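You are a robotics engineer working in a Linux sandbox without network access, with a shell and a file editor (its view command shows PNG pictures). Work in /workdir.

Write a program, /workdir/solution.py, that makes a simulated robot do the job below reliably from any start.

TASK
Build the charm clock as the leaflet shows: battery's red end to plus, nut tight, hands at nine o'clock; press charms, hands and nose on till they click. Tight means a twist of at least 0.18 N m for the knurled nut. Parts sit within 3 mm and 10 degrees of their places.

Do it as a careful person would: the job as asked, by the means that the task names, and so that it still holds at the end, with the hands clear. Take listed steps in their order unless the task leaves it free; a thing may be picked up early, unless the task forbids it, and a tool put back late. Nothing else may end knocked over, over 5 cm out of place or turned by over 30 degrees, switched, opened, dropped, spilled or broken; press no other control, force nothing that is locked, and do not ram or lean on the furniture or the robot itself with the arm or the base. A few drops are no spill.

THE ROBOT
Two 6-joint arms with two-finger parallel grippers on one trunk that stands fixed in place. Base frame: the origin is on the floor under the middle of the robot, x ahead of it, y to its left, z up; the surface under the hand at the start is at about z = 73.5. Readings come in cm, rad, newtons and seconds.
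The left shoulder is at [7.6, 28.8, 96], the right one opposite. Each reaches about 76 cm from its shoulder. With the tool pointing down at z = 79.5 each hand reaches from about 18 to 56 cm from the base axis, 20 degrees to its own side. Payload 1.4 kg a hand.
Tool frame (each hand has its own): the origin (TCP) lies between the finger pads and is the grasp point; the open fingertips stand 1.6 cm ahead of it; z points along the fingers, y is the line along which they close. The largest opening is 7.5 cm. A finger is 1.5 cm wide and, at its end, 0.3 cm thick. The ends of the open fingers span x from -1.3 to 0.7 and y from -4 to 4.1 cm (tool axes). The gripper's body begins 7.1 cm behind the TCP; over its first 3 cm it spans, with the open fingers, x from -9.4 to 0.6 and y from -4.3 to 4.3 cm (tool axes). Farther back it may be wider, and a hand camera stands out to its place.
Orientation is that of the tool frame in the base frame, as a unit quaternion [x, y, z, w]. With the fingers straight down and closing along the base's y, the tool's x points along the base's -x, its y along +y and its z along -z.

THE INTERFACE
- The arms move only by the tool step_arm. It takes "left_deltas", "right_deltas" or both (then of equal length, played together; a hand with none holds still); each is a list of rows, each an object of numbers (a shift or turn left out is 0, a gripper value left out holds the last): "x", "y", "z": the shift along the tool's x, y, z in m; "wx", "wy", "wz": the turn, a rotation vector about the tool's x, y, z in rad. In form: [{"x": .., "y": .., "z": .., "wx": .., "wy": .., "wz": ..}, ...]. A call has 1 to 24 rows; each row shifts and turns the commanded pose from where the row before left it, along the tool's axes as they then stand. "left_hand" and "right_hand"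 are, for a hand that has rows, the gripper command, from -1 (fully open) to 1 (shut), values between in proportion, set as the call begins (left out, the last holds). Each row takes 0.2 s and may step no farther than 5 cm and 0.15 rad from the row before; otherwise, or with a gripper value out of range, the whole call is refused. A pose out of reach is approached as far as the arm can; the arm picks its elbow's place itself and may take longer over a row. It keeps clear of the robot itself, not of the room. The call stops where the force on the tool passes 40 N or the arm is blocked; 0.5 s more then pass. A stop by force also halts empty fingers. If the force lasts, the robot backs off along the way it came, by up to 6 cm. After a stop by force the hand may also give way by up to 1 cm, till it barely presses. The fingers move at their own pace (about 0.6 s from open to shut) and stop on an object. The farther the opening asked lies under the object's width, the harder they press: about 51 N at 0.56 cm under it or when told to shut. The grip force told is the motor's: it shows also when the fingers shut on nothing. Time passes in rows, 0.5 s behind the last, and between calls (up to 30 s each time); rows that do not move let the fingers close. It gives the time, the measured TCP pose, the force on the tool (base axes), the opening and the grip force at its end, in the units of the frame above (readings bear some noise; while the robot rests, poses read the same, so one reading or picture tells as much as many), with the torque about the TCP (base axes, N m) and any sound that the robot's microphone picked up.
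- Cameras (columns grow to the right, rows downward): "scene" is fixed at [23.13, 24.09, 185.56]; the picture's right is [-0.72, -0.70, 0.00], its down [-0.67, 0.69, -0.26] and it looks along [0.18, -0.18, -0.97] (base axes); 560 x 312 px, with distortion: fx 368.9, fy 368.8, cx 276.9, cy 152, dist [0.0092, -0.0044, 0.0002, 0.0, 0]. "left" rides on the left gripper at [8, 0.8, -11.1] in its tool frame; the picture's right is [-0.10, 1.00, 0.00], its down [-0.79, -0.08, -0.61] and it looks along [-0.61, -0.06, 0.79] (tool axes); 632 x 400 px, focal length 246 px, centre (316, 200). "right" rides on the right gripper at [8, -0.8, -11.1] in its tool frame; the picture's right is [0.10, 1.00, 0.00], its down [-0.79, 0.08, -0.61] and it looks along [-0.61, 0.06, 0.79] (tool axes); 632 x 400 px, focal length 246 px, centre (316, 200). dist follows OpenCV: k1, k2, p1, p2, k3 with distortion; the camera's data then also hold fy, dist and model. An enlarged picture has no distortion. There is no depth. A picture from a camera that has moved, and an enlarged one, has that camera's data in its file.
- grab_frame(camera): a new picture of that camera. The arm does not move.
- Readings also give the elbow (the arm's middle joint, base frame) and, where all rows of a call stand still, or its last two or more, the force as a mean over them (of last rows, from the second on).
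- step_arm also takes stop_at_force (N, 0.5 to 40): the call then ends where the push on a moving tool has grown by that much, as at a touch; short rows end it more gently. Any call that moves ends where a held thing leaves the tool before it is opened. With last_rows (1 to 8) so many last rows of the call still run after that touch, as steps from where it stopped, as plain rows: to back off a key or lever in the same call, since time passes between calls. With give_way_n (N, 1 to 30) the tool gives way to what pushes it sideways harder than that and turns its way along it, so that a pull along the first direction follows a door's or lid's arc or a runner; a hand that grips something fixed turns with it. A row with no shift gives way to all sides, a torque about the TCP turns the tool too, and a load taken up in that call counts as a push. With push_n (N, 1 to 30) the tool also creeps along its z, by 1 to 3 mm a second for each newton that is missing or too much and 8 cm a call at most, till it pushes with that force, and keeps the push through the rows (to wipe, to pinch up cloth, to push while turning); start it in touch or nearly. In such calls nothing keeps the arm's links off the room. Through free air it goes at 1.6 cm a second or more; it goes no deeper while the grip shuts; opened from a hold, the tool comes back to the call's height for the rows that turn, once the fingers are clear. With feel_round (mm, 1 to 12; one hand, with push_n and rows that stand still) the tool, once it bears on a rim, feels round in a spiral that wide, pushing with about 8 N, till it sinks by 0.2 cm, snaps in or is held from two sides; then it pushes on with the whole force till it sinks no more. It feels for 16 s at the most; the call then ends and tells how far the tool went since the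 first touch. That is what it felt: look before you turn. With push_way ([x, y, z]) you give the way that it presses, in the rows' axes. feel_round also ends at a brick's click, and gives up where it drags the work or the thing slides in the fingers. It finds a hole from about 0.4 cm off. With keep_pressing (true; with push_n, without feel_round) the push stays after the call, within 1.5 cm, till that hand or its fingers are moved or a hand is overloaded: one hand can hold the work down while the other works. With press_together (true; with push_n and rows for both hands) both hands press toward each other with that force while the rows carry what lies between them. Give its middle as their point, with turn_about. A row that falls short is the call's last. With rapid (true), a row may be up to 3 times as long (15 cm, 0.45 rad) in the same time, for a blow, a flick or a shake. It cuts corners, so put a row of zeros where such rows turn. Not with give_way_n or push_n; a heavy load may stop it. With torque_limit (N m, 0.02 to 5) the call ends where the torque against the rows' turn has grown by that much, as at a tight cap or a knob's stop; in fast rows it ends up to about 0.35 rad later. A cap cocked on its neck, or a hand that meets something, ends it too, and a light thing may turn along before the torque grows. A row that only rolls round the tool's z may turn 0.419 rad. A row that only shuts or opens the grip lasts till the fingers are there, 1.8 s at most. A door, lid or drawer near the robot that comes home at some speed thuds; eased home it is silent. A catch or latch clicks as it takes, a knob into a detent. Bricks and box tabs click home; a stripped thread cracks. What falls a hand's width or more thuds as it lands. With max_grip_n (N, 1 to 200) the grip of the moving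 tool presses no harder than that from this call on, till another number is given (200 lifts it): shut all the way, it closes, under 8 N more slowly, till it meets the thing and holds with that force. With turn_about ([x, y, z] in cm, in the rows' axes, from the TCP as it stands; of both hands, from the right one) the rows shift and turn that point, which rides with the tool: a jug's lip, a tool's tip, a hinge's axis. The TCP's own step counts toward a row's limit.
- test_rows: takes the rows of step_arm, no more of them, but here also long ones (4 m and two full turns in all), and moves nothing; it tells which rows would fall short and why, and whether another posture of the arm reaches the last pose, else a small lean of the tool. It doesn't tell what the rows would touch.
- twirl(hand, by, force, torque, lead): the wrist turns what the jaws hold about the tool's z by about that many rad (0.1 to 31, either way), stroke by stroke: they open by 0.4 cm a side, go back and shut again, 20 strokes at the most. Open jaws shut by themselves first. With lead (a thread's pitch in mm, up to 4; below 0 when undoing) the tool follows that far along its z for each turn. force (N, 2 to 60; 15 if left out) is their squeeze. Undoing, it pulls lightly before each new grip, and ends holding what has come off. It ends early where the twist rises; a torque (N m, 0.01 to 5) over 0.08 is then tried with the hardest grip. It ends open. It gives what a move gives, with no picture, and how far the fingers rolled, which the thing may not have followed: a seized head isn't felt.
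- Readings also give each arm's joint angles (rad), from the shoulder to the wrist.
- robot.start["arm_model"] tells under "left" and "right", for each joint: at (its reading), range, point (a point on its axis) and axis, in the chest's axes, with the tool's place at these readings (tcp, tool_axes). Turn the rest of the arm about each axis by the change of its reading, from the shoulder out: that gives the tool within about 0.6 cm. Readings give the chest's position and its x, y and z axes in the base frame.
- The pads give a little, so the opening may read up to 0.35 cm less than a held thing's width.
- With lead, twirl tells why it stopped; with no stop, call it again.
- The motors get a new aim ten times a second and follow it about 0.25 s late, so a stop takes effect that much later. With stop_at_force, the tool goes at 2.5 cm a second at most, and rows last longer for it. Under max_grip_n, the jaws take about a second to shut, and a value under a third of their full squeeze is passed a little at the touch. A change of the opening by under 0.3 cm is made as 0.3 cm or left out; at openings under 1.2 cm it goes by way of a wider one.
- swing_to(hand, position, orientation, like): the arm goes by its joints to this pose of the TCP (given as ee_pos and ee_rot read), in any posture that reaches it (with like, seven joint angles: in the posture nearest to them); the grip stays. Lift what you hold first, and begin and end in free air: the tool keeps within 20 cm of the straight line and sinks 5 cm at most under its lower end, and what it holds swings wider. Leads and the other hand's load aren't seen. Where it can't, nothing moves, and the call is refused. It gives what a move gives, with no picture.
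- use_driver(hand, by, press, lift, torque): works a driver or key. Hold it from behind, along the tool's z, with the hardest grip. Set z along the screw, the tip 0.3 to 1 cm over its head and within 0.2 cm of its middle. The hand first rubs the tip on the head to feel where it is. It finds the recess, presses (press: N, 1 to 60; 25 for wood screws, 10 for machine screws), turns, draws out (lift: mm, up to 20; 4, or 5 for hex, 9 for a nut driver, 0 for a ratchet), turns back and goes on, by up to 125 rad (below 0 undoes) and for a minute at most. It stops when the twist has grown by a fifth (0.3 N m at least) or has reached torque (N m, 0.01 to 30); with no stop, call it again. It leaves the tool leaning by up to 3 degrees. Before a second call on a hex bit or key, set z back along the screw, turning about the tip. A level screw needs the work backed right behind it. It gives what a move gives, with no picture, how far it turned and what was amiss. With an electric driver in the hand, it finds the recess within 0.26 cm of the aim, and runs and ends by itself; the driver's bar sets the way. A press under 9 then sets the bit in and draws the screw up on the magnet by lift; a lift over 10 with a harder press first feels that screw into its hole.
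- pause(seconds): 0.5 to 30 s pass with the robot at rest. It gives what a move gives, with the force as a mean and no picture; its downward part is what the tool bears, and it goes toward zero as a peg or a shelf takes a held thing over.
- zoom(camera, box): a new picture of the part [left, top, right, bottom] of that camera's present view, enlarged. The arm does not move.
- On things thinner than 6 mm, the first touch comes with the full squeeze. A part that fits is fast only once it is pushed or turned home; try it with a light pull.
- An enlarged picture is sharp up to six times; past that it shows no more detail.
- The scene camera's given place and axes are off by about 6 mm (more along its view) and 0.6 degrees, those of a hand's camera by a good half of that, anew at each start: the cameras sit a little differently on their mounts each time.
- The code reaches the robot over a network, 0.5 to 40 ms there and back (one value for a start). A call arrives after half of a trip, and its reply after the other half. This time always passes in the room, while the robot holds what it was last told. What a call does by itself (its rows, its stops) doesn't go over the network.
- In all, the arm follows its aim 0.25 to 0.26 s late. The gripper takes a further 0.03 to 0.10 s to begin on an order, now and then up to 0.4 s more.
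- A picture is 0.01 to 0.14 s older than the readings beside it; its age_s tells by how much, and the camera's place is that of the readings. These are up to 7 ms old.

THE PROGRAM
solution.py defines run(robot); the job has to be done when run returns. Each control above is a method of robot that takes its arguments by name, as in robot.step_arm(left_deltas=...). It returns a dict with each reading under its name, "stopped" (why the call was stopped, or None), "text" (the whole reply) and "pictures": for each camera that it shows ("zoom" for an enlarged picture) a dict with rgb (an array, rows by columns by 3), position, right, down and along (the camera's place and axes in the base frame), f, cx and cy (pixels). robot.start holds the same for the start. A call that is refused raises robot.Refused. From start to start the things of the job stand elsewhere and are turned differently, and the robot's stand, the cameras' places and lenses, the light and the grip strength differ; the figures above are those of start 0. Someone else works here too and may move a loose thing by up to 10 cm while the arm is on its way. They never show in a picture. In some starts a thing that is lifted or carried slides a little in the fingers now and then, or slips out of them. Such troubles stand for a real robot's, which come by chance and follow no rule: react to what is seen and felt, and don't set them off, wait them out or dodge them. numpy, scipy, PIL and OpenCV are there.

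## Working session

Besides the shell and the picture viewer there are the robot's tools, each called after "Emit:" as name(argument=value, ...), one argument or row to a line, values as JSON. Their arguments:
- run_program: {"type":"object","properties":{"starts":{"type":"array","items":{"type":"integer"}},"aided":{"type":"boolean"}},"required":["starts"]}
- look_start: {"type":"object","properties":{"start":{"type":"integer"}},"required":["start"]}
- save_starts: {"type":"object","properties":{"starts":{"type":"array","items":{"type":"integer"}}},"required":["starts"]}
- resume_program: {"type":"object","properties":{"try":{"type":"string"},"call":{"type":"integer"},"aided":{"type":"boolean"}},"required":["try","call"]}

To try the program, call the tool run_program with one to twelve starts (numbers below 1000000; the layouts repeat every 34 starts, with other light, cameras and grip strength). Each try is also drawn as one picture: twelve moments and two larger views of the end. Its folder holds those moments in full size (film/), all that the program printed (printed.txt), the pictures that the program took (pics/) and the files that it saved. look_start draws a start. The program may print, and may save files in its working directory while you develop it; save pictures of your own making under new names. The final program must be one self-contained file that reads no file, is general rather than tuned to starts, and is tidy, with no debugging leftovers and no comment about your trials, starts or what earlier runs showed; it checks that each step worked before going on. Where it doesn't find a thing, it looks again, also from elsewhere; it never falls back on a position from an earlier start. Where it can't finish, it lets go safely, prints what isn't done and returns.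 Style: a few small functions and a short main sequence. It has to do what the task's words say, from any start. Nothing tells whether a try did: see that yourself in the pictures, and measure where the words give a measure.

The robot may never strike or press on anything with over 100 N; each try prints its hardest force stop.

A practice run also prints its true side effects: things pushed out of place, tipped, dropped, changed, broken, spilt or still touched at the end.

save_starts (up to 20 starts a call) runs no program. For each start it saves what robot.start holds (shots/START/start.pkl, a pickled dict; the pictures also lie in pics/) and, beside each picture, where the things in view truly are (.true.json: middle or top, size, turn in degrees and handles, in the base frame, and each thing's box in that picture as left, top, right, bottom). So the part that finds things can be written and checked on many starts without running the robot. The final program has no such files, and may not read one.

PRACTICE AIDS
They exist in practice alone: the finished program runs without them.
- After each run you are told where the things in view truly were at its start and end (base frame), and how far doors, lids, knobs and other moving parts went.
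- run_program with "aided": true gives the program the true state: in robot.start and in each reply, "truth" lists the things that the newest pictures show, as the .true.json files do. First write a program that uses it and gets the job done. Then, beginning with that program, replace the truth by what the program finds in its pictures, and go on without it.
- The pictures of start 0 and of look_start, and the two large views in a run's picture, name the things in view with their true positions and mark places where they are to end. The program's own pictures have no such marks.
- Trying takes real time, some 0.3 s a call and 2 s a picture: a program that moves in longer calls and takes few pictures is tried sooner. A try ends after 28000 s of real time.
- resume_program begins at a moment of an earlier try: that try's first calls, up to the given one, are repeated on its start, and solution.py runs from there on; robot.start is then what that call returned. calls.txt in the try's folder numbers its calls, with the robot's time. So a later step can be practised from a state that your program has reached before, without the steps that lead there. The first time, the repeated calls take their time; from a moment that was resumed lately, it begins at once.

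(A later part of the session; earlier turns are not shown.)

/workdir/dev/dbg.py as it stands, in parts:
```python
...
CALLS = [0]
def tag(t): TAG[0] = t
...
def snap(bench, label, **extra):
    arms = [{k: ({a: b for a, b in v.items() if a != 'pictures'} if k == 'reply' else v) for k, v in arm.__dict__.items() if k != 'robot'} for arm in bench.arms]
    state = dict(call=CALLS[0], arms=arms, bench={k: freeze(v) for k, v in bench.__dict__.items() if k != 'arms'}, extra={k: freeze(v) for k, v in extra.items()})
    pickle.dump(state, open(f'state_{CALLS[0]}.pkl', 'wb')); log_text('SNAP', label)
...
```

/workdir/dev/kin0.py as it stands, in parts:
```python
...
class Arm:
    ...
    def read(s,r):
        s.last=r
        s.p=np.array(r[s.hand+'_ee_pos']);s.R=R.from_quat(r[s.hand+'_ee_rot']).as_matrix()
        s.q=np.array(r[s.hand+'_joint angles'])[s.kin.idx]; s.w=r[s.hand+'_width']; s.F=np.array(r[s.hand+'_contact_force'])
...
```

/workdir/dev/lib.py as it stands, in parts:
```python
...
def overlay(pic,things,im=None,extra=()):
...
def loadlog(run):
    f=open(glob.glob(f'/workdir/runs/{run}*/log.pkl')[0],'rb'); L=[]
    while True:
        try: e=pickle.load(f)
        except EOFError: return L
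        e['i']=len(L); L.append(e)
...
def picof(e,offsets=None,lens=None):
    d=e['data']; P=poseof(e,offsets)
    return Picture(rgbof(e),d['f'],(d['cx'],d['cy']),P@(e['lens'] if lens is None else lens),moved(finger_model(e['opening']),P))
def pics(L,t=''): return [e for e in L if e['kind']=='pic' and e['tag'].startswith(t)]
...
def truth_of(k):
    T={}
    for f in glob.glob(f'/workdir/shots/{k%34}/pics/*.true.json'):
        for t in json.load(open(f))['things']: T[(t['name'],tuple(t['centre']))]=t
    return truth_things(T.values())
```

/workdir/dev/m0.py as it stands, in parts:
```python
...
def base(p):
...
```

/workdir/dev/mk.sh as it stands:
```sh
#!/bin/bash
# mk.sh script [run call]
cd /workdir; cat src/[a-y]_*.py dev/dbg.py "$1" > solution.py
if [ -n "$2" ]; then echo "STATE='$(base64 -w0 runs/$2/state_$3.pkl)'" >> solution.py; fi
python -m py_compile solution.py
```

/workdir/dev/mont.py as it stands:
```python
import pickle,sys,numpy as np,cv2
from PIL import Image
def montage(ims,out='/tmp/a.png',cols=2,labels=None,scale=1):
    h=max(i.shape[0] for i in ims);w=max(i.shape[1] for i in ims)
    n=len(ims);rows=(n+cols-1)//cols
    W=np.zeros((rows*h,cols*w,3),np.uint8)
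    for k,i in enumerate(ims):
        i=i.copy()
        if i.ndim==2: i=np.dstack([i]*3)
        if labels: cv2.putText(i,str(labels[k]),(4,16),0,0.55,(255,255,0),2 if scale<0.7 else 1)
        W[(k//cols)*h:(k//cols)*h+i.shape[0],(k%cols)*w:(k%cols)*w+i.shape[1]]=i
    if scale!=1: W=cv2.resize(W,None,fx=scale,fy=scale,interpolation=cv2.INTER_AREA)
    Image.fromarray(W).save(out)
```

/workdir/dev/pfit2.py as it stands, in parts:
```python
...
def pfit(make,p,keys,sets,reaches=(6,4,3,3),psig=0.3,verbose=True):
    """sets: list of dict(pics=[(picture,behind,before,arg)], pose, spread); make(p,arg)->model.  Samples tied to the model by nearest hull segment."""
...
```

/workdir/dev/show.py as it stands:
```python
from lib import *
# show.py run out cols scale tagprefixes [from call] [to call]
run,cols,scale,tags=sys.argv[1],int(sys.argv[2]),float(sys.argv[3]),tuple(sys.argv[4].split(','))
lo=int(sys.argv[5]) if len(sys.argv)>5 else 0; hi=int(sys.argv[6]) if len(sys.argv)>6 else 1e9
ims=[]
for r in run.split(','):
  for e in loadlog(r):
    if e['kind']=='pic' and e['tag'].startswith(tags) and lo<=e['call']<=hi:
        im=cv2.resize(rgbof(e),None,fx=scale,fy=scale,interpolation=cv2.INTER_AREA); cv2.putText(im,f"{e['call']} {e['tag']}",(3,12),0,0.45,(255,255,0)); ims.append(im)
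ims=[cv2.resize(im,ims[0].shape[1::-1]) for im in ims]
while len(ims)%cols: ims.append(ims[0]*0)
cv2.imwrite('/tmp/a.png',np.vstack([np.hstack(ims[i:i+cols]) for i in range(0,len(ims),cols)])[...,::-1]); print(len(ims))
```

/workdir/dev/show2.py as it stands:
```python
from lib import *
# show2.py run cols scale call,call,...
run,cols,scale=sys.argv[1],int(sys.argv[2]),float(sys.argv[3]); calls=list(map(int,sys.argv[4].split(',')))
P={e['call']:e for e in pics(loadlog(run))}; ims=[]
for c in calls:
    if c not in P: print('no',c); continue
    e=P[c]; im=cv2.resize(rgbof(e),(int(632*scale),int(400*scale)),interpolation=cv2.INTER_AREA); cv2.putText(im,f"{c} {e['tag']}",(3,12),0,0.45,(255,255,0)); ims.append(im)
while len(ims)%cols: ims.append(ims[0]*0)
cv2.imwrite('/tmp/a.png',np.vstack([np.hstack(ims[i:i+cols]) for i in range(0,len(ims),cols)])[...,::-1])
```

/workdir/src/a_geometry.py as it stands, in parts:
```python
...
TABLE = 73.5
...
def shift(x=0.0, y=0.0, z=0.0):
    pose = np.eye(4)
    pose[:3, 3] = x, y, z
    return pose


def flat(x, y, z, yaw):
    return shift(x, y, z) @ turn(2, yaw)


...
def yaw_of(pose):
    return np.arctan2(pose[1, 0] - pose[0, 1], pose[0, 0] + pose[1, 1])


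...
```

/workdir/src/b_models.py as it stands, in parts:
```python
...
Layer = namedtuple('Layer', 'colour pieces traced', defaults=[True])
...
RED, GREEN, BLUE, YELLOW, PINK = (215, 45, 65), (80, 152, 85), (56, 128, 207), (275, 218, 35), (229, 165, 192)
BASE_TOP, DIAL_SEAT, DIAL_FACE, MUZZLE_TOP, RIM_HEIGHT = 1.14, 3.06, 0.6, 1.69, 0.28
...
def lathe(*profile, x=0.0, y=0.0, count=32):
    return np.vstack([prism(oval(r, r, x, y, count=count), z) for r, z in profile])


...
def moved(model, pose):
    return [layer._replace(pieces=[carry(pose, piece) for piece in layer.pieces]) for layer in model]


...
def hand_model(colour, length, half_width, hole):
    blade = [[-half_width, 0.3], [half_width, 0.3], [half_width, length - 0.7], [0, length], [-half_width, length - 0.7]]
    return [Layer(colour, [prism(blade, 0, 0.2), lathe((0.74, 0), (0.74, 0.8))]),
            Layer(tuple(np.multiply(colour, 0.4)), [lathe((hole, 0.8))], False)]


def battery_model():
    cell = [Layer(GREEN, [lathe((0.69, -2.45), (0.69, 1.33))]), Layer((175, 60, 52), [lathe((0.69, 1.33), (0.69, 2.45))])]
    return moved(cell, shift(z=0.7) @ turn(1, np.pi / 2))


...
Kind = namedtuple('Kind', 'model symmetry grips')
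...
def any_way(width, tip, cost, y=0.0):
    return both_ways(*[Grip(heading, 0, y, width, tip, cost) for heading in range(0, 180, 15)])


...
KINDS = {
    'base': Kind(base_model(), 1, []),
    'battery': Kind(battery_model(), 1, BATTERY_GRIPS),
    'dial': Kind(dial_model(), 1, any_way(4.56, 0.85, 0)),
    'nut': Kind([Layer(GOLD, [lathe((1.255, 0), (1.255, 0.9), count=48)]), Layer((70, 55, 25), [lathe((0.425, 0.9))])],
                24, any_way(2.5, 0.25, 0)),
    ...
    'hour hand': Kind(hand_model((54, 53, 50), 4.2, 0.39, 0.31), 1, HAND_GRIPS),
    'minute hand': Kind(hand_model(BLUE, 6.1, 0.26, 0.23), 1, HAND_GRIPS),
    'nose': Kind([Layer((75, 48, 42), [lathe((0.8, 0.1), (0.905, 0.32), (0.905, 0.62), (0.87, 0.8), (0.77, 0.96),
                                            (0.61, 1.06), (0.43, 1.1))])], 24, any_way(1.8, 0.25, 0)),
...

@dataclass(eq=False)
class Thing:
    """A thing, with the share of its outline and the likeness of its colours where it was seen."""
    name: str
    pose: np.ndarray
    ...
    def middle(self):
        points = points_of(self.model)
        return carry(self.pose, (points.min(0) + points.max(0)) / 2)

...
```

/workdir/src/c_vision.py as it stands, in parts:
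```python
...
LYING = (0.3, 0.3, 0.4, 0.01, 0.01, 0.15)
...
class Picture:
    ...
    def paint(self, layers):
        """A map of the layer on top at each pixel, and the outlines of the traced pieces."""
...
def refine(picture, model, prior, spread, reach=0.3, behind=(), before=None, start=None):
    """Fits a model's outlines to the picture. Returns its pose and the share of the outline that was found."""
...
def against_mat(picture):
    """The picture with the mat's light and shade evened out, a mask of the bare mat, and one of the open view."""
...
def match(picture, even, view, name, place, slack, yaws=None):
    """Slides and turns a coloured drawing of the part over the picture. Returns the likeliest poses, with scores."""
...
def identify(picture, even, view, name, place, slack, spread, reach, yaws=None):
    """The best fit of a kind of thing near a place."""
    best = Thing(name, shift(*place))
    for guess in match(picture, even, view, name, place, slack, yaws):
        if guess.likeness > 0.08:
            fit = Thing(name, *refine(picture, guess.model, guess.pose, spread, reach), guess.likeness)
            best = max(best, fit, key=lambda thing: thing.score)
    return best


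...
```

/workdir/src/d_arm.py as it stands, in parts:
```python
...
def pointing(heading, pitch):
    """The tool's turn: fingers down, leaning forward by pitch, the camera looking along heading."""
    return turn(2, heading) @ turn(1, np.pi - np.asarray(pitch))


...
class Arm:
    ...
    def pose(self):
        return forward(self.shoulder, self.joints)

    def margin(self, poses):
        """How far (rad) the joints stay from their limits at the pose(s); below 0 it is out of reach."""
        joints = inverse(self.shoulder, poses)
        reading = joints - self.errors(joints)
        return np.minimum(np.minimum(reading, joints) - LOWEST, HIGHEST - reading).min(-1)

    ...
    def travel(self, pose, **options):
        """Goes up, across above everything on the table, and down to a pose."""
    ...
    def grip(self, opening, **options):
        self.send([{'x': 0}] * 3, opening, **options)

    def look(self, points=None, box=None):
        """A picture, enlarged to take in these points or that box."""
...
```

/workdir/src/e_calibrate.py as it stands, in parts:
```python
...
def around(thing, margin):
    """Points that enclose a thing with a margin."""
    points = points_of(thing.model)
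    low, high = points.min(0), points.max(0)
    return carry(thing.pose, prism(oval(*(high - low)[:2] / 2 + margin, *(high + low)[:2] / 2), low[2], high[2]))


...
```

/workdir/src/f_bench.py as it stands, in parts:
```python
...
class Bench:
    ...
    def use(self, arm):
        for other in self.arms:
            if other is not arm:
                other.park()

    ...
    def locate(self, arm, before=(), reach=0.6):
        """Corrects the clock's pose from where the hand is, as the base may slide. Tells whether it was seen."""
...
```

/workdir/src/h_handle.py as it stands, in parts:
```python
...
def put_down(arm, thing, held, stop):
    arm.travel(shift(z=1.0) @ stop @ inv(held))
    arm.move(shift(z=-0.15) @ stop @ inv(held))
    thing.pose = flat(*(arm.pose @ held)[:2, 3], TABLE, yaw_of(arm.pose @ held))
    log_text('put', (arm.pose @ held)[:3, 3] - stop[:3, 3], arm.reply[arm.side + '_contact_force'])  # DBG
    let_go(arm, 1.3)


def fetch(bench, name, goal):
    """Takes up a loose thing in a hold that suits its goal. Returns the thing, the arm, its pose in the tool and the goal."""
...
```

View /tmp/a.png

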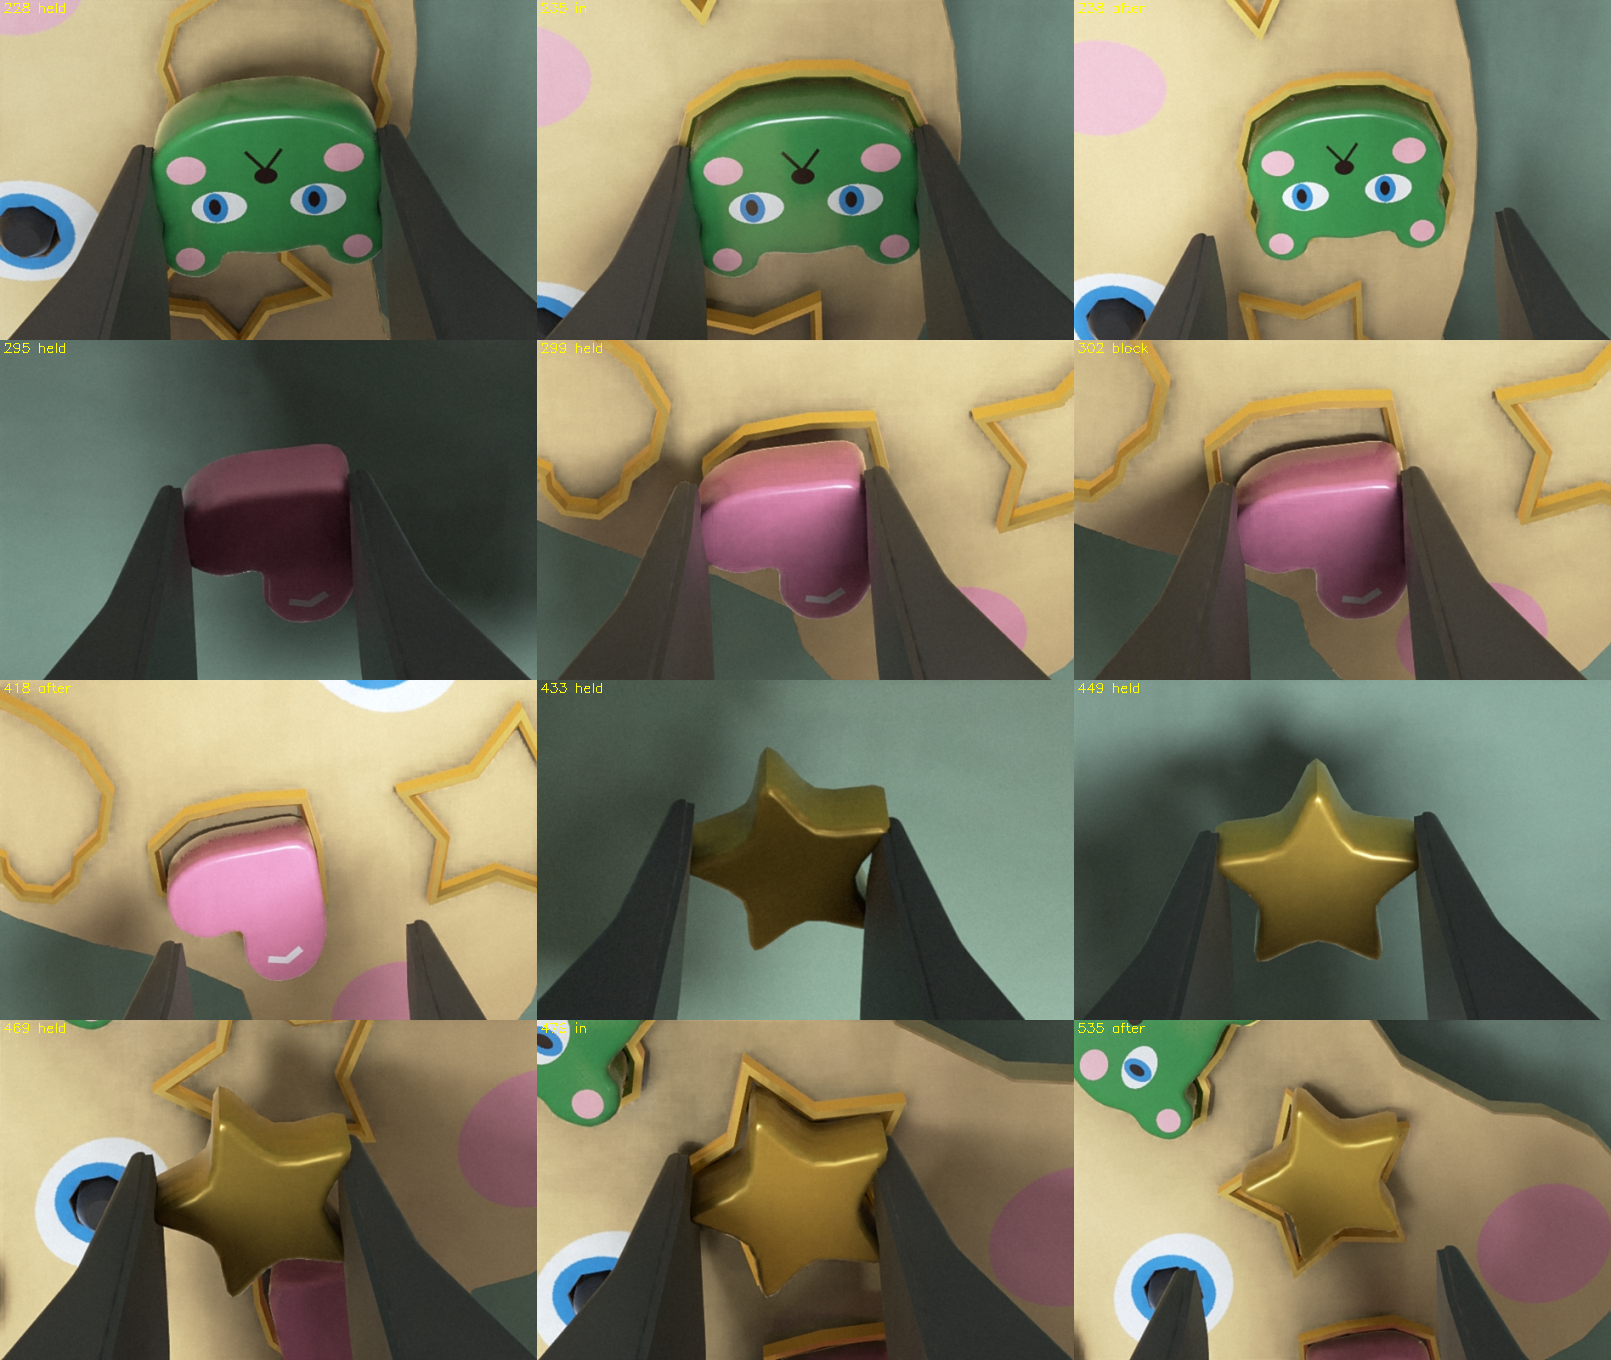

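```bash
cd /workdir; cat > dev/x9.py <<'E'
def main(bench,extra):
    z=DIAL_SEAT+DIAL_FACE
    for name,place in (('hour hand',flat(4.5,-2.5,z,0)),('minute hand',flat(-3,-4.4,z,-np.pi/2)),('nose',shift(-4.6,0.0,z))):
        thing,arm,held,goal=fetch(bench,name,bench.base.pose@place)
        put_down(arm,thing,held,goal)
        bench.loose.remove(thing); bench.fitted.append(Thing(name,inv(bench.base.pose)@goal))
    snap(bench,'laid')
    arm=bench.arms[0]; bench.use(arm); views=[]
    for x,y,h,p in ((0,0,-0.5,0),(-3,-3,-1.9,0.1),(-2,3,0.9,0.1),(-7,0,-0.5,0.45),(0,6,-2.4,-0.2),(-8,-4,0.3,-0.2),(-6,7,-1.2,0.3)):
        P=shift(*bench.base.pose[:2,3]+[x,y],TABLE+11)@pointing(h,p)
        if arm.margin(P)<0.03: continue
        arm.travel(P,opening=7.5); arm.grip(7.5)
        bench.locate(arm); views.append((CALLS[0],bench.base.pose))
        for t in bench.fitted[2:]:
            tag('part '+t.name); arm.look(around(Thing(t.name,bench.base.pose@t.pose),0.7))
    pickle.dump((views,[(t.name,t.pose) for t in bench.fitted]),open('views.pkl','wb'))
E
dev/mk.sh dev/x9.py 021_start2 535
```

```text
(no output)
```

Emit:
resume_program(
  try="021_start2",
  call=535,
)

```text
start 2: the program ran to its end; ended at 1150 s after 267 calls; force stops 0; side effects: none; picture: runs/022_start2/film.png
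truly, at the start (base frame, cm): bear face dial middle [37.5, 33.0, 74.3], turned 82.0 degrees; clock battery middle [60.6, 19.0, 74.2], turned -11.0 degrees; knurled nut middle [64.6, -6.8, 73.9], turned -180.0 degrees; red bear charm middle [41.1, -27.7, 74.0], turned 65.0 degrees; pink heart charm middle [30.1, -0.5, 74.0], turned -112.0 degrees; gold star charm middle [45.1, -21.8, 74.0], turned 161.0 degrees; yellow bear charm middle [35.8, -40.2, 74.0], turned 141.0 degrees; gold star charm middle [42.0, -38.7, 74.0], turned 84.0 degrees; pink heart charm middle [55.1, -26.3, 74.0], turned -85.0 degrees; blue bear charm middle [33.2, -11.7, 74.0], turned 18.0 degrees; pink heart charm middle [38.9, -20.2, 74.0], turned -99.0 degrees; gold star charm middle [28.9, -25.9, 74.0], turned 68.0 degrees; green bear charm middle [52.7, -12.2, 74.0], turned -88.0 degrees; gold star charm middle [51.8, -36.5, 74.0], turned -98.0 degrees; pink heart charm middle [38.5, -9.2, 74.0], turned -123.0 degrees; hour hand middle [52.4, -21.5, 73.9], turned 176.0 degrees
truly, at the end (base frame, cm): bear face dial middle [45.7, 5.1, 77.4], turned -89.0 degrees; red bear charm middle [41.1, -27.7, 74.0], turned 65.0 degrees; pink heart charm middle [30.1, -0.5, 74.0], turned -112.0 degrees; gold star charm middle [45.1, -21.8, 74.0], turned 161.0 degrees; yellow bear charm middle [35.8, -40.2, 74.0], turned 141.0 degrees; gold star charm middle [42.0, -38.7, 74.0], turned 84.0 degrees; pink heart charm middle [55.1, -26.3, 74.0], turned -85.0 degrees; blue bear charm middle [37.4, 5.0, 77.8], turned -88.0 degrees; gold star charm middle [28.9, -25.9, 74.0], turned 68.0 degrees; green bear charm middle [45.6, 13.4, 77.8], turned -90.0 degrees; pink heart charm middle [38.5,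 -9.2, 74.0], turned -123.0 degrees; hour hand middle [44.6, 0.9, 77.6], turned -179.0 degrees; nose cap middle [64.1, -13.5, 74.2], turned 155.0 degrees; leaflet middle [79.5, 1.9, 86.8], turned -96.0 degrees; clock back middle [45.7, 5.1, 77.7], turned -89.0 degrees; green clasp tin middle [28.8, 82.4, 75.2], turned -90.0 degrees
Traceback (most recent call last):
  File "solution.py", line 1168, in run
    main(bench, extra)
    ~~~~^^^^^^^^^^^^^^
  File "solution.py", line 1174, in main
    thing,arm,held,goal=fetch(bench,name,bench.base.pose@place)
                        ~~~~~^^^^^^^^^^^^^^^^^^^^^^^^^^^^^^^^^^
  File "solution.py", line 1084, in fetch
    raise Trouble(f'the {name} could not be taken up')
<run_path>.Trouble: the nose could not be taken up
```

```bash
cd /workdir; cat runs/022_start2/text.txt | cut -c1-160; cd dev; python show.py 022_start2 7 0.42 part
```

```text
[535] route hour hand 0.15 right final pitch 12.0 cost 0.08 width 1.48
[538] hover hour hand 0.0 0.0 [0.   1.73 0.05] 91.52 z 0.0
[543] route hour hand 0.15 right final pitch 12.0 cost 0.08 width 1.48
[546] hover hour hand 0.9 0.39 [ 0.57 -0.86 -0.43] 2.51 z -0.4
[550] at part [-0.11 -0.    0.05] dz -0.03
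[552] gripped 1.36 1.48
[554] held hour hand 0.91 [-0.02  0.22 -0.03 -0.58  0.08 -0.41] 1.36
[556] put [-0.13  0.24 -0.04] [0.6, -0.3, -0.2]
[558] route minute hand 1.5 right [28. 18.] pitch 24.0 cost 0.41 width 1.48
[560] hover minute hand 0.0 0.0 [0.   2.68 0.  ] 109.78 z 0.0
[574] route minute hand 1.4 right [28. 18.] pitch 18.0 cost 0.21 width 1.48
[576] hover minute hand 0.0 0.0 [ 0.    2.68 -0.06] 109.79 z 0.0
[590] route minute hand 1.5 right [28. 18.] pitch 24.0 cost 0.41 width 1.48
[592] hover minute hand 1.0 0.13 [ 1.3   0.18 -0.28] 0.13 z -0.12
[599] at part [ 0.16 -0.02  0.17] dz -0.22
[601] gripped 1.36 1.48
[603] held minute hand 0.87 [ 0.   -0.04  0.02 -0.27 -0.12 -0.13] 1.36
[605] put [0.11 0.03 0.01] [-1.1, -2.7, 2.1]
[607] route minute hand 0.02 left final pitch 0.0 cost 0.01 width 1.48
[611] hover minute hand 0.92 0.12 [ 0.11 -0.28 -0.09] 0.13 z -0.1
[613] at part [-0.01  0.07  0.09] dz -0.09
[615] gripped 1.36 1.48
[617] held minute hand 0.99 [-0.    0.03 -0.03 -0.3   0.24 -0.47] 1.36
[620] put [0.05 0.18 0.  ] [0.2, -0.4, 4.1]
[622] route nose 1.68 right [ 32. -16.] pitch 36.0 cost 1.0 width 1.8
[626] hover nose 0.28 0.39 [-0.15 -0.07 -0.01] -0.91 z -0.01
[640] route nose 1.24 right [ 32. -16.] pitch 18.0 cost 0.21 width 1.8
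[642] hover nose 0.0 0.0 [0.   0.   0.02] 0.13 z 0.0
[656] route nose 1.68 right [ 32. -16.] pitch 36.0 cost 1.0 width 1.8
[658] hover nose 0.5 0.39 [0.95 0.45 0.13] -0.9 z 0.15
[672] route nose 1.35 right final pitch 30.0 cost 0.67 width 1.8
[674] hover nose 0.0 0.0 [0.   0.   0.01] -0.02 z 0.0
[688] route nose 1.67 right [ 32. -16.] pitch 36.0 cost 1.0 width 1.8
[690] hover nose 0.13 0.35 [2.96 1.24 0.04] 0.25 z 0.06
[704] route nose 1.77 right [ 32. -16.] pitch 36.0 cost 1.0 width 1.8
[706] hover nose 0.32 0.37 [-0.67 -0.03 -0.02] 0.02 z 0.0
[720] route nose 1.68 right [ 32. -16.] pitch 36.0 cost 1.0 width 1.8
[722] hover nose 0.45 0.38 [0.46 0.26 0.1 ] 0.93 z 0.08
[736] route nose 1.67 right [ 32. -16.] pitch 36.0 cost 1.0 width 1.8
[738] hover nose 0.32 0.34 [ 1.27  0.54 -0.12] -0.32 z -0.11
[752] route nose 1.35 right final pitch 30.0 cost 0.67 width 1.8
[754] hover nose 0.32 0.34 [ 2.28  0.71 -0.09] -0.36 z -0.08
[768] route nose 1.68 right [ 32. -16.] pitch 36.0 cost 1.0 width 1.8
[770] hover nose 0.32 0.39 [-0.29  0.14 -0.06] 0.07 z -0.04
[784] route nose 1.67 right [ 32. -16.] pitch 36.0 cost 1.0 width 1.8
[786] hover nose 0.36 0.35 [ 1.69  0.73 -0.11] -0.68 z -0.1
[800] route nose 1.68 right [ 32. -16.] pitch 36.0 cost 1.0 width 1.8
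[802] hover nose 0.49 0.42 [0.38 0.3  0.09] -0.78 z 0.09
[802] Traceback (most recent call last):
  File "solution.py", line 1168, in run
    main(bench, extra)
    ~~~~^^^^^^^^^^^^^^
  File "solution.py", line 1174, in main
    thing,arm,held,goal=fetch(bench,name,bench.base.pose@place)
                        ~~~~~^^^^^^^^^^^^^^^^^^^^^^^^^^^^^^^^^^
  File "solution.py", line 1084, in fetch
    raise Trouble(f'the {name} could not be taken up')
<run_path>.Trouble: the nose could not be taken up
Traceback (most recent call last):
  File "/workdir/dev/show.py", line 12, in <module>
    cv2.imwrite('/tmp/a.png',np.vstack([np.hstack(ims[i:i+cols]) for i in range(0,len(ims),cols)])[...,::-1]); print(len(ims))
                             ~~~~~~~~~^^^^^^^^^^^^^^^^^^^^^^^^^^^^^^^^^^^^^^^^^^^^^^^^^^^^^^^^^^^^
ValueError: need at least one array to concatenate
```

View /tmp/a.png

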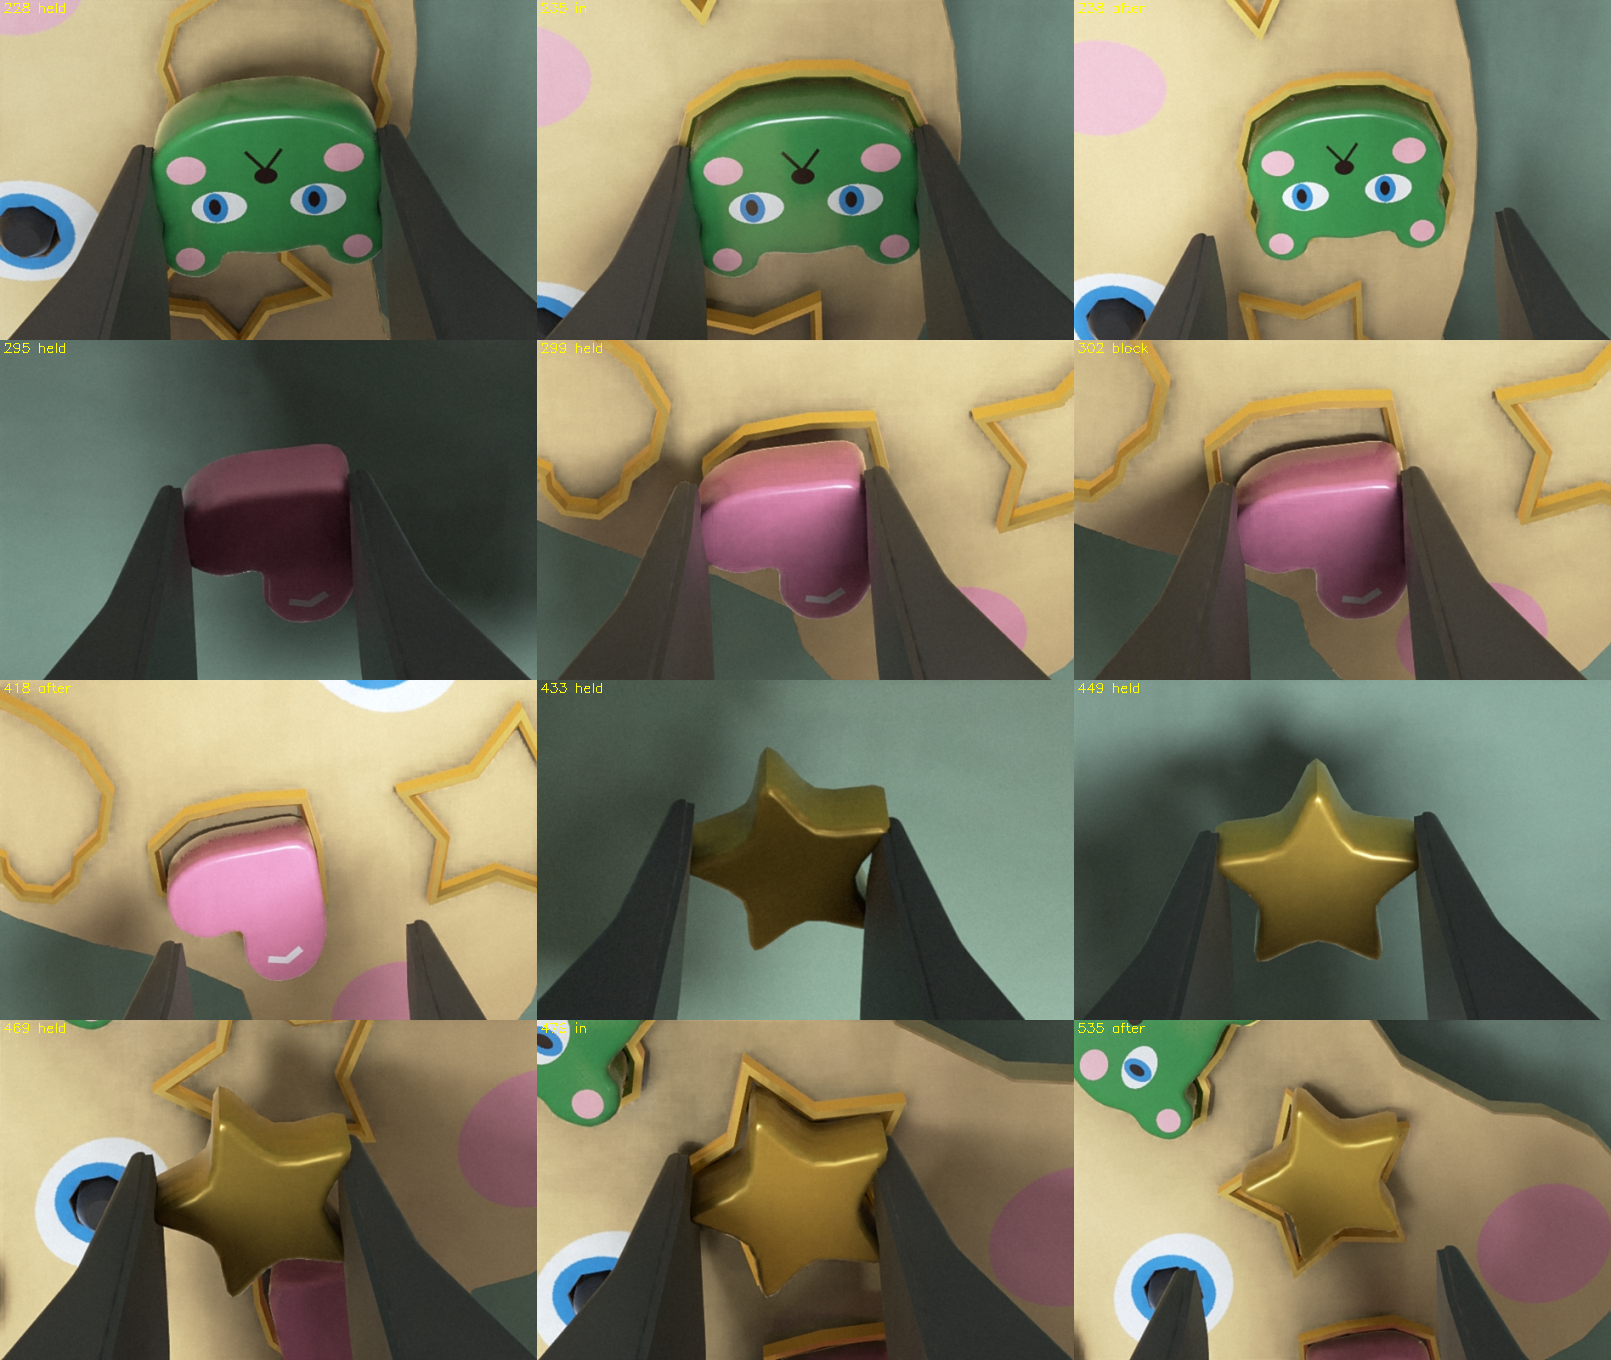

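```bash
cd /workdir/dev; python show2.py 022_start2 4 0.62 538,546,554,560,592,603,617,626,642,658,674,722
```

```text
(no output)
```

View /tmp/a.png

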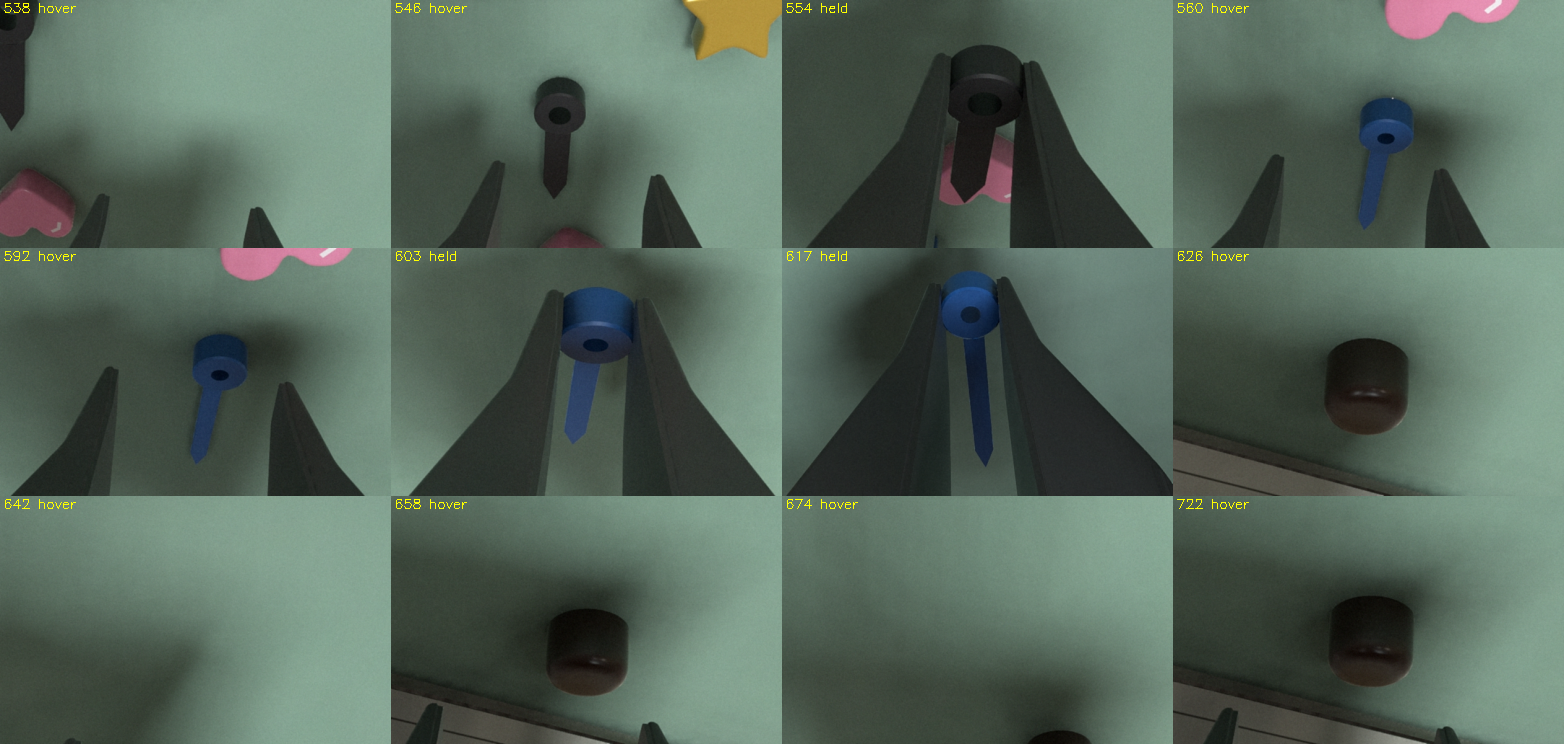

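```bash
cd /workdir/dev; cat > p3.py <<'E'
from pfit2 import *
L=loadlog('022_start2'); P={e['call']:e for e in pics(L)}
def make(p,arg=None):
    a=np.radians(np.arange(0,91,15))
    return [Layer((75,48,42),[lathe((p['r']-0.03,0),(p['r'],0.03),*zip(p['r']-p['a']+p['a']*np.cos(a),p['h']-p['b']+p['b']*np.sin(a)))])]
p=dict(r=0.9,h=1.4,a=0.5,b=0.5)
KINDS['nose']=KINDS['nose']._replace(model=make(p))
sets=[]
for c in (626,658,690,706,722,738,754,770):
    pic=picof(P[c]); even,_,view=against_mat(pic)
    t=identify(pic,even,view,'nose',np.array([64.1,-13.5,TABLE]),2,LYING,0.25); print(c,t.share,t.likeness,t.pose[:3,3])
    sets.append(dict(pics=[(pic,[],pic.fingers,None)],pose=flat(*t.pose[:2,3],TABLE-0.1,0),spread=np.array([0.3,0.3,0.1,0.005,0.005,0.01])))
p,x=pfit(make,p,list(p),sets,(10,6,4,3,3))
for c in (560,592,546,626):
    pic=picof(P[c]); even,_,view=against_mat(pic)
    n={560:'minute hand',592:'minute hand',546:'hour hand',626:'nose'}[c]
    T=[t for t in truth_of(2) if t.name==n]; place=T[0].middle if T else np.array({'minute hand':[62.4,-29.4,0],'nose':[64.1,-13.5,0]}[n])
    g=match(pic,even,view,n,np.r_[place[:2],TABLE],2); 
    pose,s=refine(pic,g[0].model,g[0].pose,LYING,0.25); lab=pic.paint(moved(g[0].model,pose))[0]
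    print(c,n,g[0].likeness,s,np.percentile(even[lab==0],[15,50,85],axis=0).round().tolist(),np.median(pic.rgb[lab==0],axis=0))
E
python p3.py
```

```text
626 0.709575355052948 0.3691785931587219 [ 64.37 -14.02  73.2 ]
658 0.7360740900039673 0.35207417607307434 [ 64.95 -13.85  73.41]
690 0.7504743337631226 0.326275110244751 [ 65.48 -13.53  73.71]
706 0.2687990665435791 0.3224585950374603 [ 63.83 -14.13  73.48]
722 0.26040008664131165 0.3454051911830902 [ 64.01 -14.16  73.51]
738 0.41579270362854004 0.3352145254611969 [ 64.16 -14.09  73.44]
754 0.3330017030239105 0.3713095784187317 [ 64.04 -14.14  73.47]
770 0.2907600402832031 0.3803212344646454 [ 63.74 -14.2   73.47]
rms 0.334 inl 0.61 r=0.859 h=1.349? a=0.468? b=0.396?
560 minute hand 0.05795948579907417 0.5811457633972168 [[35.0, 70.0, 101.0], [53.0, 86.0, 130.0], [63.0, 95.0, 146.0]] [33. 55. 87.]
592 minute hand 0.18095992505550385 1.0 [[29.0, 64.0, 99.0], [63.0, 96.0, 146.0], [79.0, 121.0, 190.0]] [30. 48. 75.]Traceback (most recent call last):
  File "/workdir/dev/p3.py", line 20, in <module>
    print(c,n,g[0].likeness,s,np.percentile(even[lab==0],[15,50,85],axis=0).round().tolist(),np.median(pic.rgb[lab==0],axis=0))
                              ~~~~~~~~~~~~~^^^^^^^^^^^^^^^^^^^^^^^^^^^^^^^^
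    return _quantile_unchecked(
        a, q, axis, out, overwrite_input, method, keepdims, weights)
    return _ureduce(a,
                    func=_quantile_ureduce_func,
    ...<5 lines>...
                    overwrite_input=overwrite_input,
                    method=method)
    r = func(a, **kwargs)
    result = _quantile(arr,
                       quantiles=q,
    ...<2 lines>...
                       out=out,
                       weights=wgt)
    slices_having_nans = np.isnan(arr[-1, ...])
                                  ~~~^^^^^^^^^
IndexError: index -1 is out of bounds for axis 0 with size 0
```

```bash
cd /workdir/dev; grep -ho '"name": "\(nose cap\|minute hand\|hour hand\|pink heart charm\|gold star charm\|red bear charm\)", "centre": [^]]*], "size": [^]]*]' ../shots/*/pics/*.true.json | sed 's/"centre.*"size"//' | sort | uniq -c; python - <<'E'
p='/workdir/src/b_models.py'; s=open(p).read()
old=s[s.index("    'nose': Kind("):s.index("}\n\n\n@dataclass")]
s=s.replace(old,"    'nose': Kind(nose_model(), 24, any_way(1.8, 0.25, 0)),\n")
s=s.replace("def battery_model():","""def nose_model():
    angle = np.radians(np.arange(0, 91, 15))
    return [Layer((75, 48, 42), [lathe((0.87, 0), (0.9, 0.03), *zip(0.41 + 0.49 * np.cos(angle), 0.99 + 0.41 * np.sin(angle)))])]


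def battery_model():""")
open(p,'w').write(s)
E
cat > v1.py <<'E'
from lib import *
L=loadlog('022_start2'); P={e['call']:e for e in pics(L)}; ims=[]
for c,n,pl in ((706,'nose',(64.1,-13.5)),(738,'nose',(64.1,-13.5)),(560,'minute hand',(62.4,-29.4))):
    pic=picof(P[c]); even,mat,view=against_mat(pic)
    g=match(pic,even,view,n,np.r_[pl,TABLE],2); t=identify(pic,even,view,n,np.r_[pl,TABLE],2,LYING,0.25)
    print([(x.likeness,yaw_of(x.pose)) for x in g],t.share)
    ims+=[overlay(pic,[g[0]],np.clip(even,0,255).astype(np.uint8)),overlay(pic,[t])]
cv2.imwrite('/tmp/a.png',np.vstack([np.hstack(ims[::2]),np.hstack(ims[1::2])])[...,::-1])
E
python v1.py
```

```text
    240 "name": "gold star charm", : [2.9, 2.8, 1.1]
     60 "name": "hour hand", : [4.9, 1.5, 0.8]
    240 "name": "pink heart charm", : [2.8, 2.4, 1.1]
     60 "name": "red bear charm", : [3.2, 2.6, 1.1]
[(0.3184678852558136, np.float64(0.0))] 0.25012171268463135
[(0.33221179246902466, np.float64(0.0))] 0.34294313192367554
[(0.05795948579907417, np.float64(-1.9198621771937623)), (-0.022512512281537056, np.float64(-1.396263401595464))] 0.0
```

View /tmp/a.png

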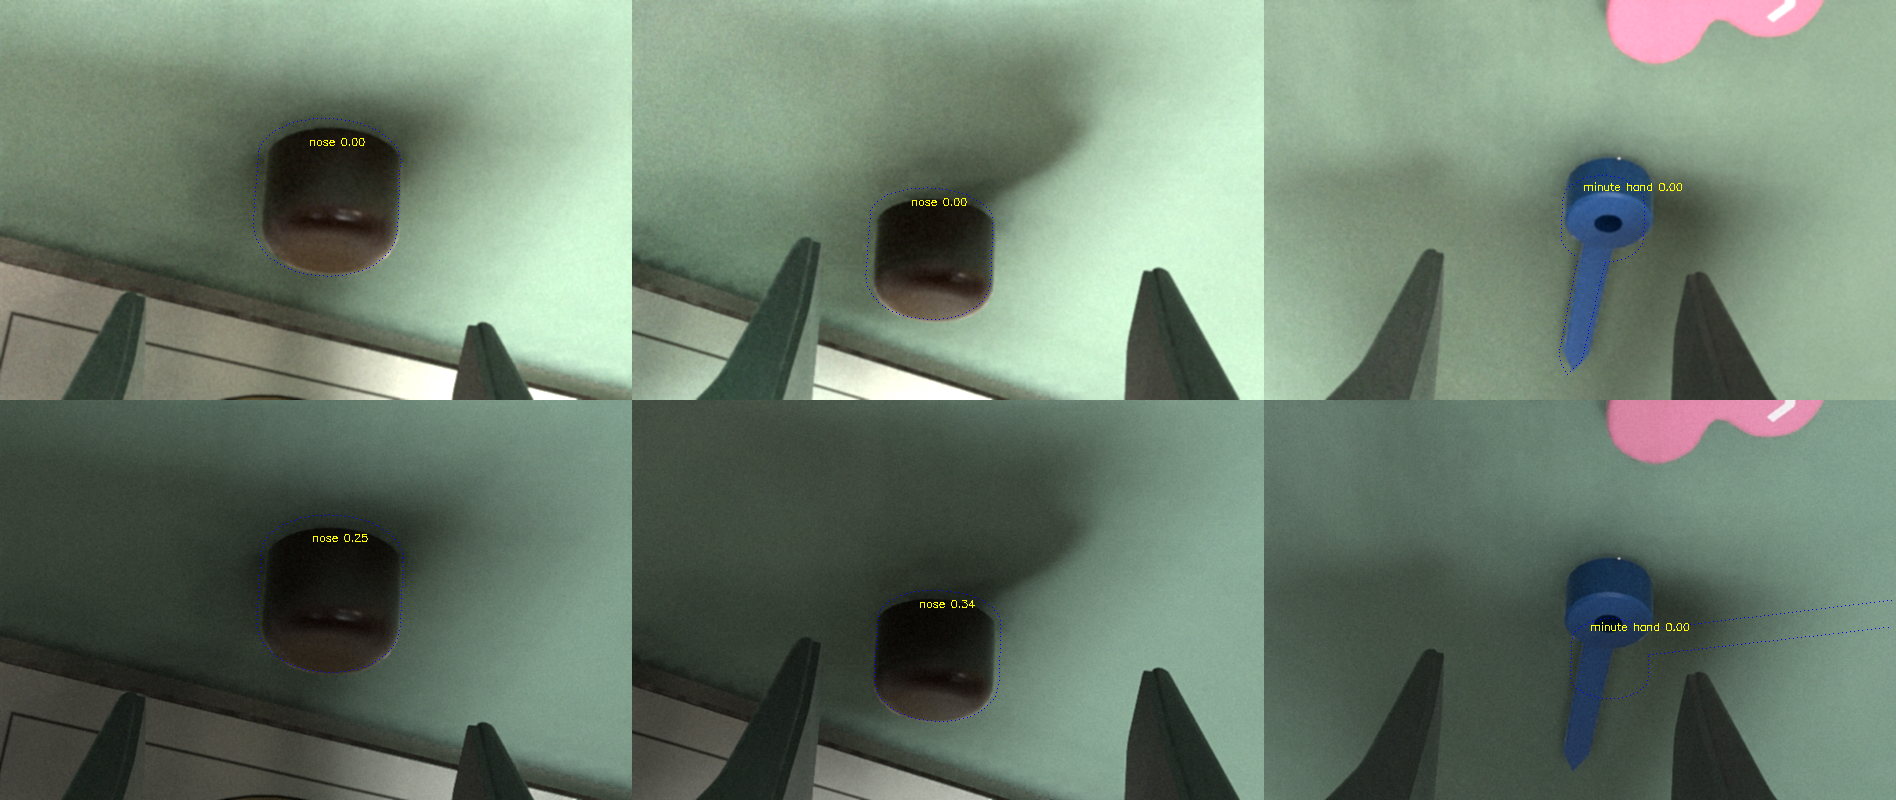

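```bash
cd /workdir; python - <<'E'
p='/workdir/src/b_models.py'; s=open(p).read()
s=s.replace("lathe((0.87, 0), (0.9, 0.03), *zip(0.41 + 0.49 * np.cos(angle), 0.99 + 0.41 * np.sin(angle)))","lathe((0.82, 0), (0.85, 0.03), *zip(0.39 + 0.46 * np.cos(angle), 0.94 + 0.39 * np.sin(angle)))")
s=s.replace("any_way(1.8, 0.25, 0)","any_way(1.7, 0.25, 0)").replace("hand_model(BLUE, 6.1","hand_model((66, 118, 195), 6.1")
open(p,'w').write(s)
p='/workdir/src/c_vision.py'; s=open(p).read()
s=s.replace("""        if guess.likeness > 0.08:
            fit =""","""        nearby = yaw_of(guess.pose) + np.radians([-5, 0, 5])
        guess = match(picture, even, view, name, np.r_[guess.middle[:2], place[2]], 0.3 * slack + 0.2, nearby)[0]
        if guess.likeness > 0.05:
            fit =""")
open(p,'w').write(s)
E
cd dev; cat > v1.py <<'E'
from lib import *
L=loadlog('022_start2'); P={e['call']:e for e in pics(L)}; ims=[]
for c,n,pl in [(c,'nose',(64.1,-13.5)) for c in (626,658,690,706,722,738,754,770)]+[(c,'minute hand',(62.4+d,-29.4)) for c in (560,576,592) for d in (-1,1)]:
    pic=picof(P[c]); even,mat,view=against_mat(pic)
    t=identify(pic,even,view,n,np.r_[pl,TABLE],2,LYING,0.25)
    print(c,round(t.share,2),round(t.likeness,2),t.middle)
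E
python v1.py; cd ..; dev/mk.sh dev/x9.py 021_start2 535
```

```text
626 0.73 0.39 [ 63.89 -14.18  74.23]
658 0.71 0.42 [ 64.43 -14.05  74.4 ]
690 0.36 0.4 [ 65.74 -13.41  74.18]
706 0.68 0.35 [ 64.13 -14.04  74.06]
722 0.69 0.37 [ 64.17 -14.12  74.16]
738 0.76 0.36 [ 64.15 -14.09  74.18]
754 0.79 0.4 [ 64.07 -14.11  74.19]
770 0.75 0.4 [ 63.88 -14.13  74.12]
560 0.88 0.31 [ 63.05 -29.92  74.11]
560 0.86 0.28 [ 63.08 -29.93  74.09]
576 1.0 0.26 [ 62.93 -30.08  74.06]
576 1.0 0.24 [ 63.03 -30.1   73.99]
592 1.0 0.33 [ 62.35 -30.01  73.8 ]
592 1.0 0.3 [ 62.35 -30.01  73.8 ]
```

Emit:
resume_program(
  try="021_start2",
  call=535,
)

```text
start 2: the program ran to its end; ended at 955 s after 167 calls; force stops 0; side effects: none; picture: runs/023_start2/film.png
truly, at the start (base frame, cm): bear face dial middle [37.5, 33.0, 74.3], turned 82.0 degrees; clock battery middle [60.6, 19.0, 74.2], turned -11.0 degrees; knurled nut middle [64.6, -6.8, 73.9], turned -180.0 degrees; red bear charm middle [41.1, -27.7, 74.0], turned 65.0 degrees; pink heart charm middle [30.1, -0.5, 74.0], turned -112.0 degrees; gold star charm middle [45.1, -21.8, 74.0], turned 161.0 degrees; yellow bear charm middle [35.8, -40.2, 74.0], turned 141.0 degrees; gold star charm middle [42.0, -38.7, 74.0], turned 84.0 degrees; pink heart charm middle [55.1, -26.3, 74.0], turned -85.0 degrees; blue bear charm middle [33.2, -11.7, 74.0], turned 18.0 degrees; pink heart charm middle [38.9, -20.2, 74.0], turned -99.0 degrees; gold star charm middle [28.9, -25.9, 74.0], turned 68.0 degrees; green bear charm middle [52.7, -12.2, 74.0], turned -88.0 degrees; gold star charm middle [51.8, -36.5, 74.0], turned -98.0 degrees; pink heart charm middle [38.5, -9.2, 74.0], turned -123.0 degrees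; hour hand middle [52.4, -21.5, 73.9], turned 176.0 degrees
truly, at the end (base frame, cm): bear face dial middle [45.7, 5.1, 77.4], turned -89.0 degrees; knurled nut middle [45.7, 5.1, 79.2], turned 89.0 degrees; red bear charm middle [41.1, -27.7, 74.0], turned 65.0 degrees; pink heart charm middle [30.1, -0.5, 74.0], turned -112.0 degrees; gold star charm middle [45.1, -21.8, 74.0], turned 161.0 degrees; yellow bear charm middle [35.8, -40.2, 74.0], turned 141.0 degrees; gold star charm middle [42.0, -38.7, 74.0], turned 84.0 degrees; pink heart charm middle [55.1, -26.3, 74.0], turned -85.0 degrees; blue bear charm middle [37.4, 5.0, 77.8], turned -88.0 degrees; pink heart charm middle [52.7, 9.4, 77.9], turned -89.0 degrees; gold star charm middle [28.9, -25.9, 74.0], turned 68.0 degrees; green bear charm middle [45.6, 13.4, 77.8], turned -90.0 degrees; gold star charm middle [49.3, 12.8, 78.0], turned 127.0 degrees; pink heart charm middle [38.5, -9.2, 74.0], turned -123.0 degrees; hour hand middle [44.5, 0.6, 77.6], turned -179.0 degrees; minute hand middle [41.2, 5.5, 77.6], turned -180.0 degrees
```

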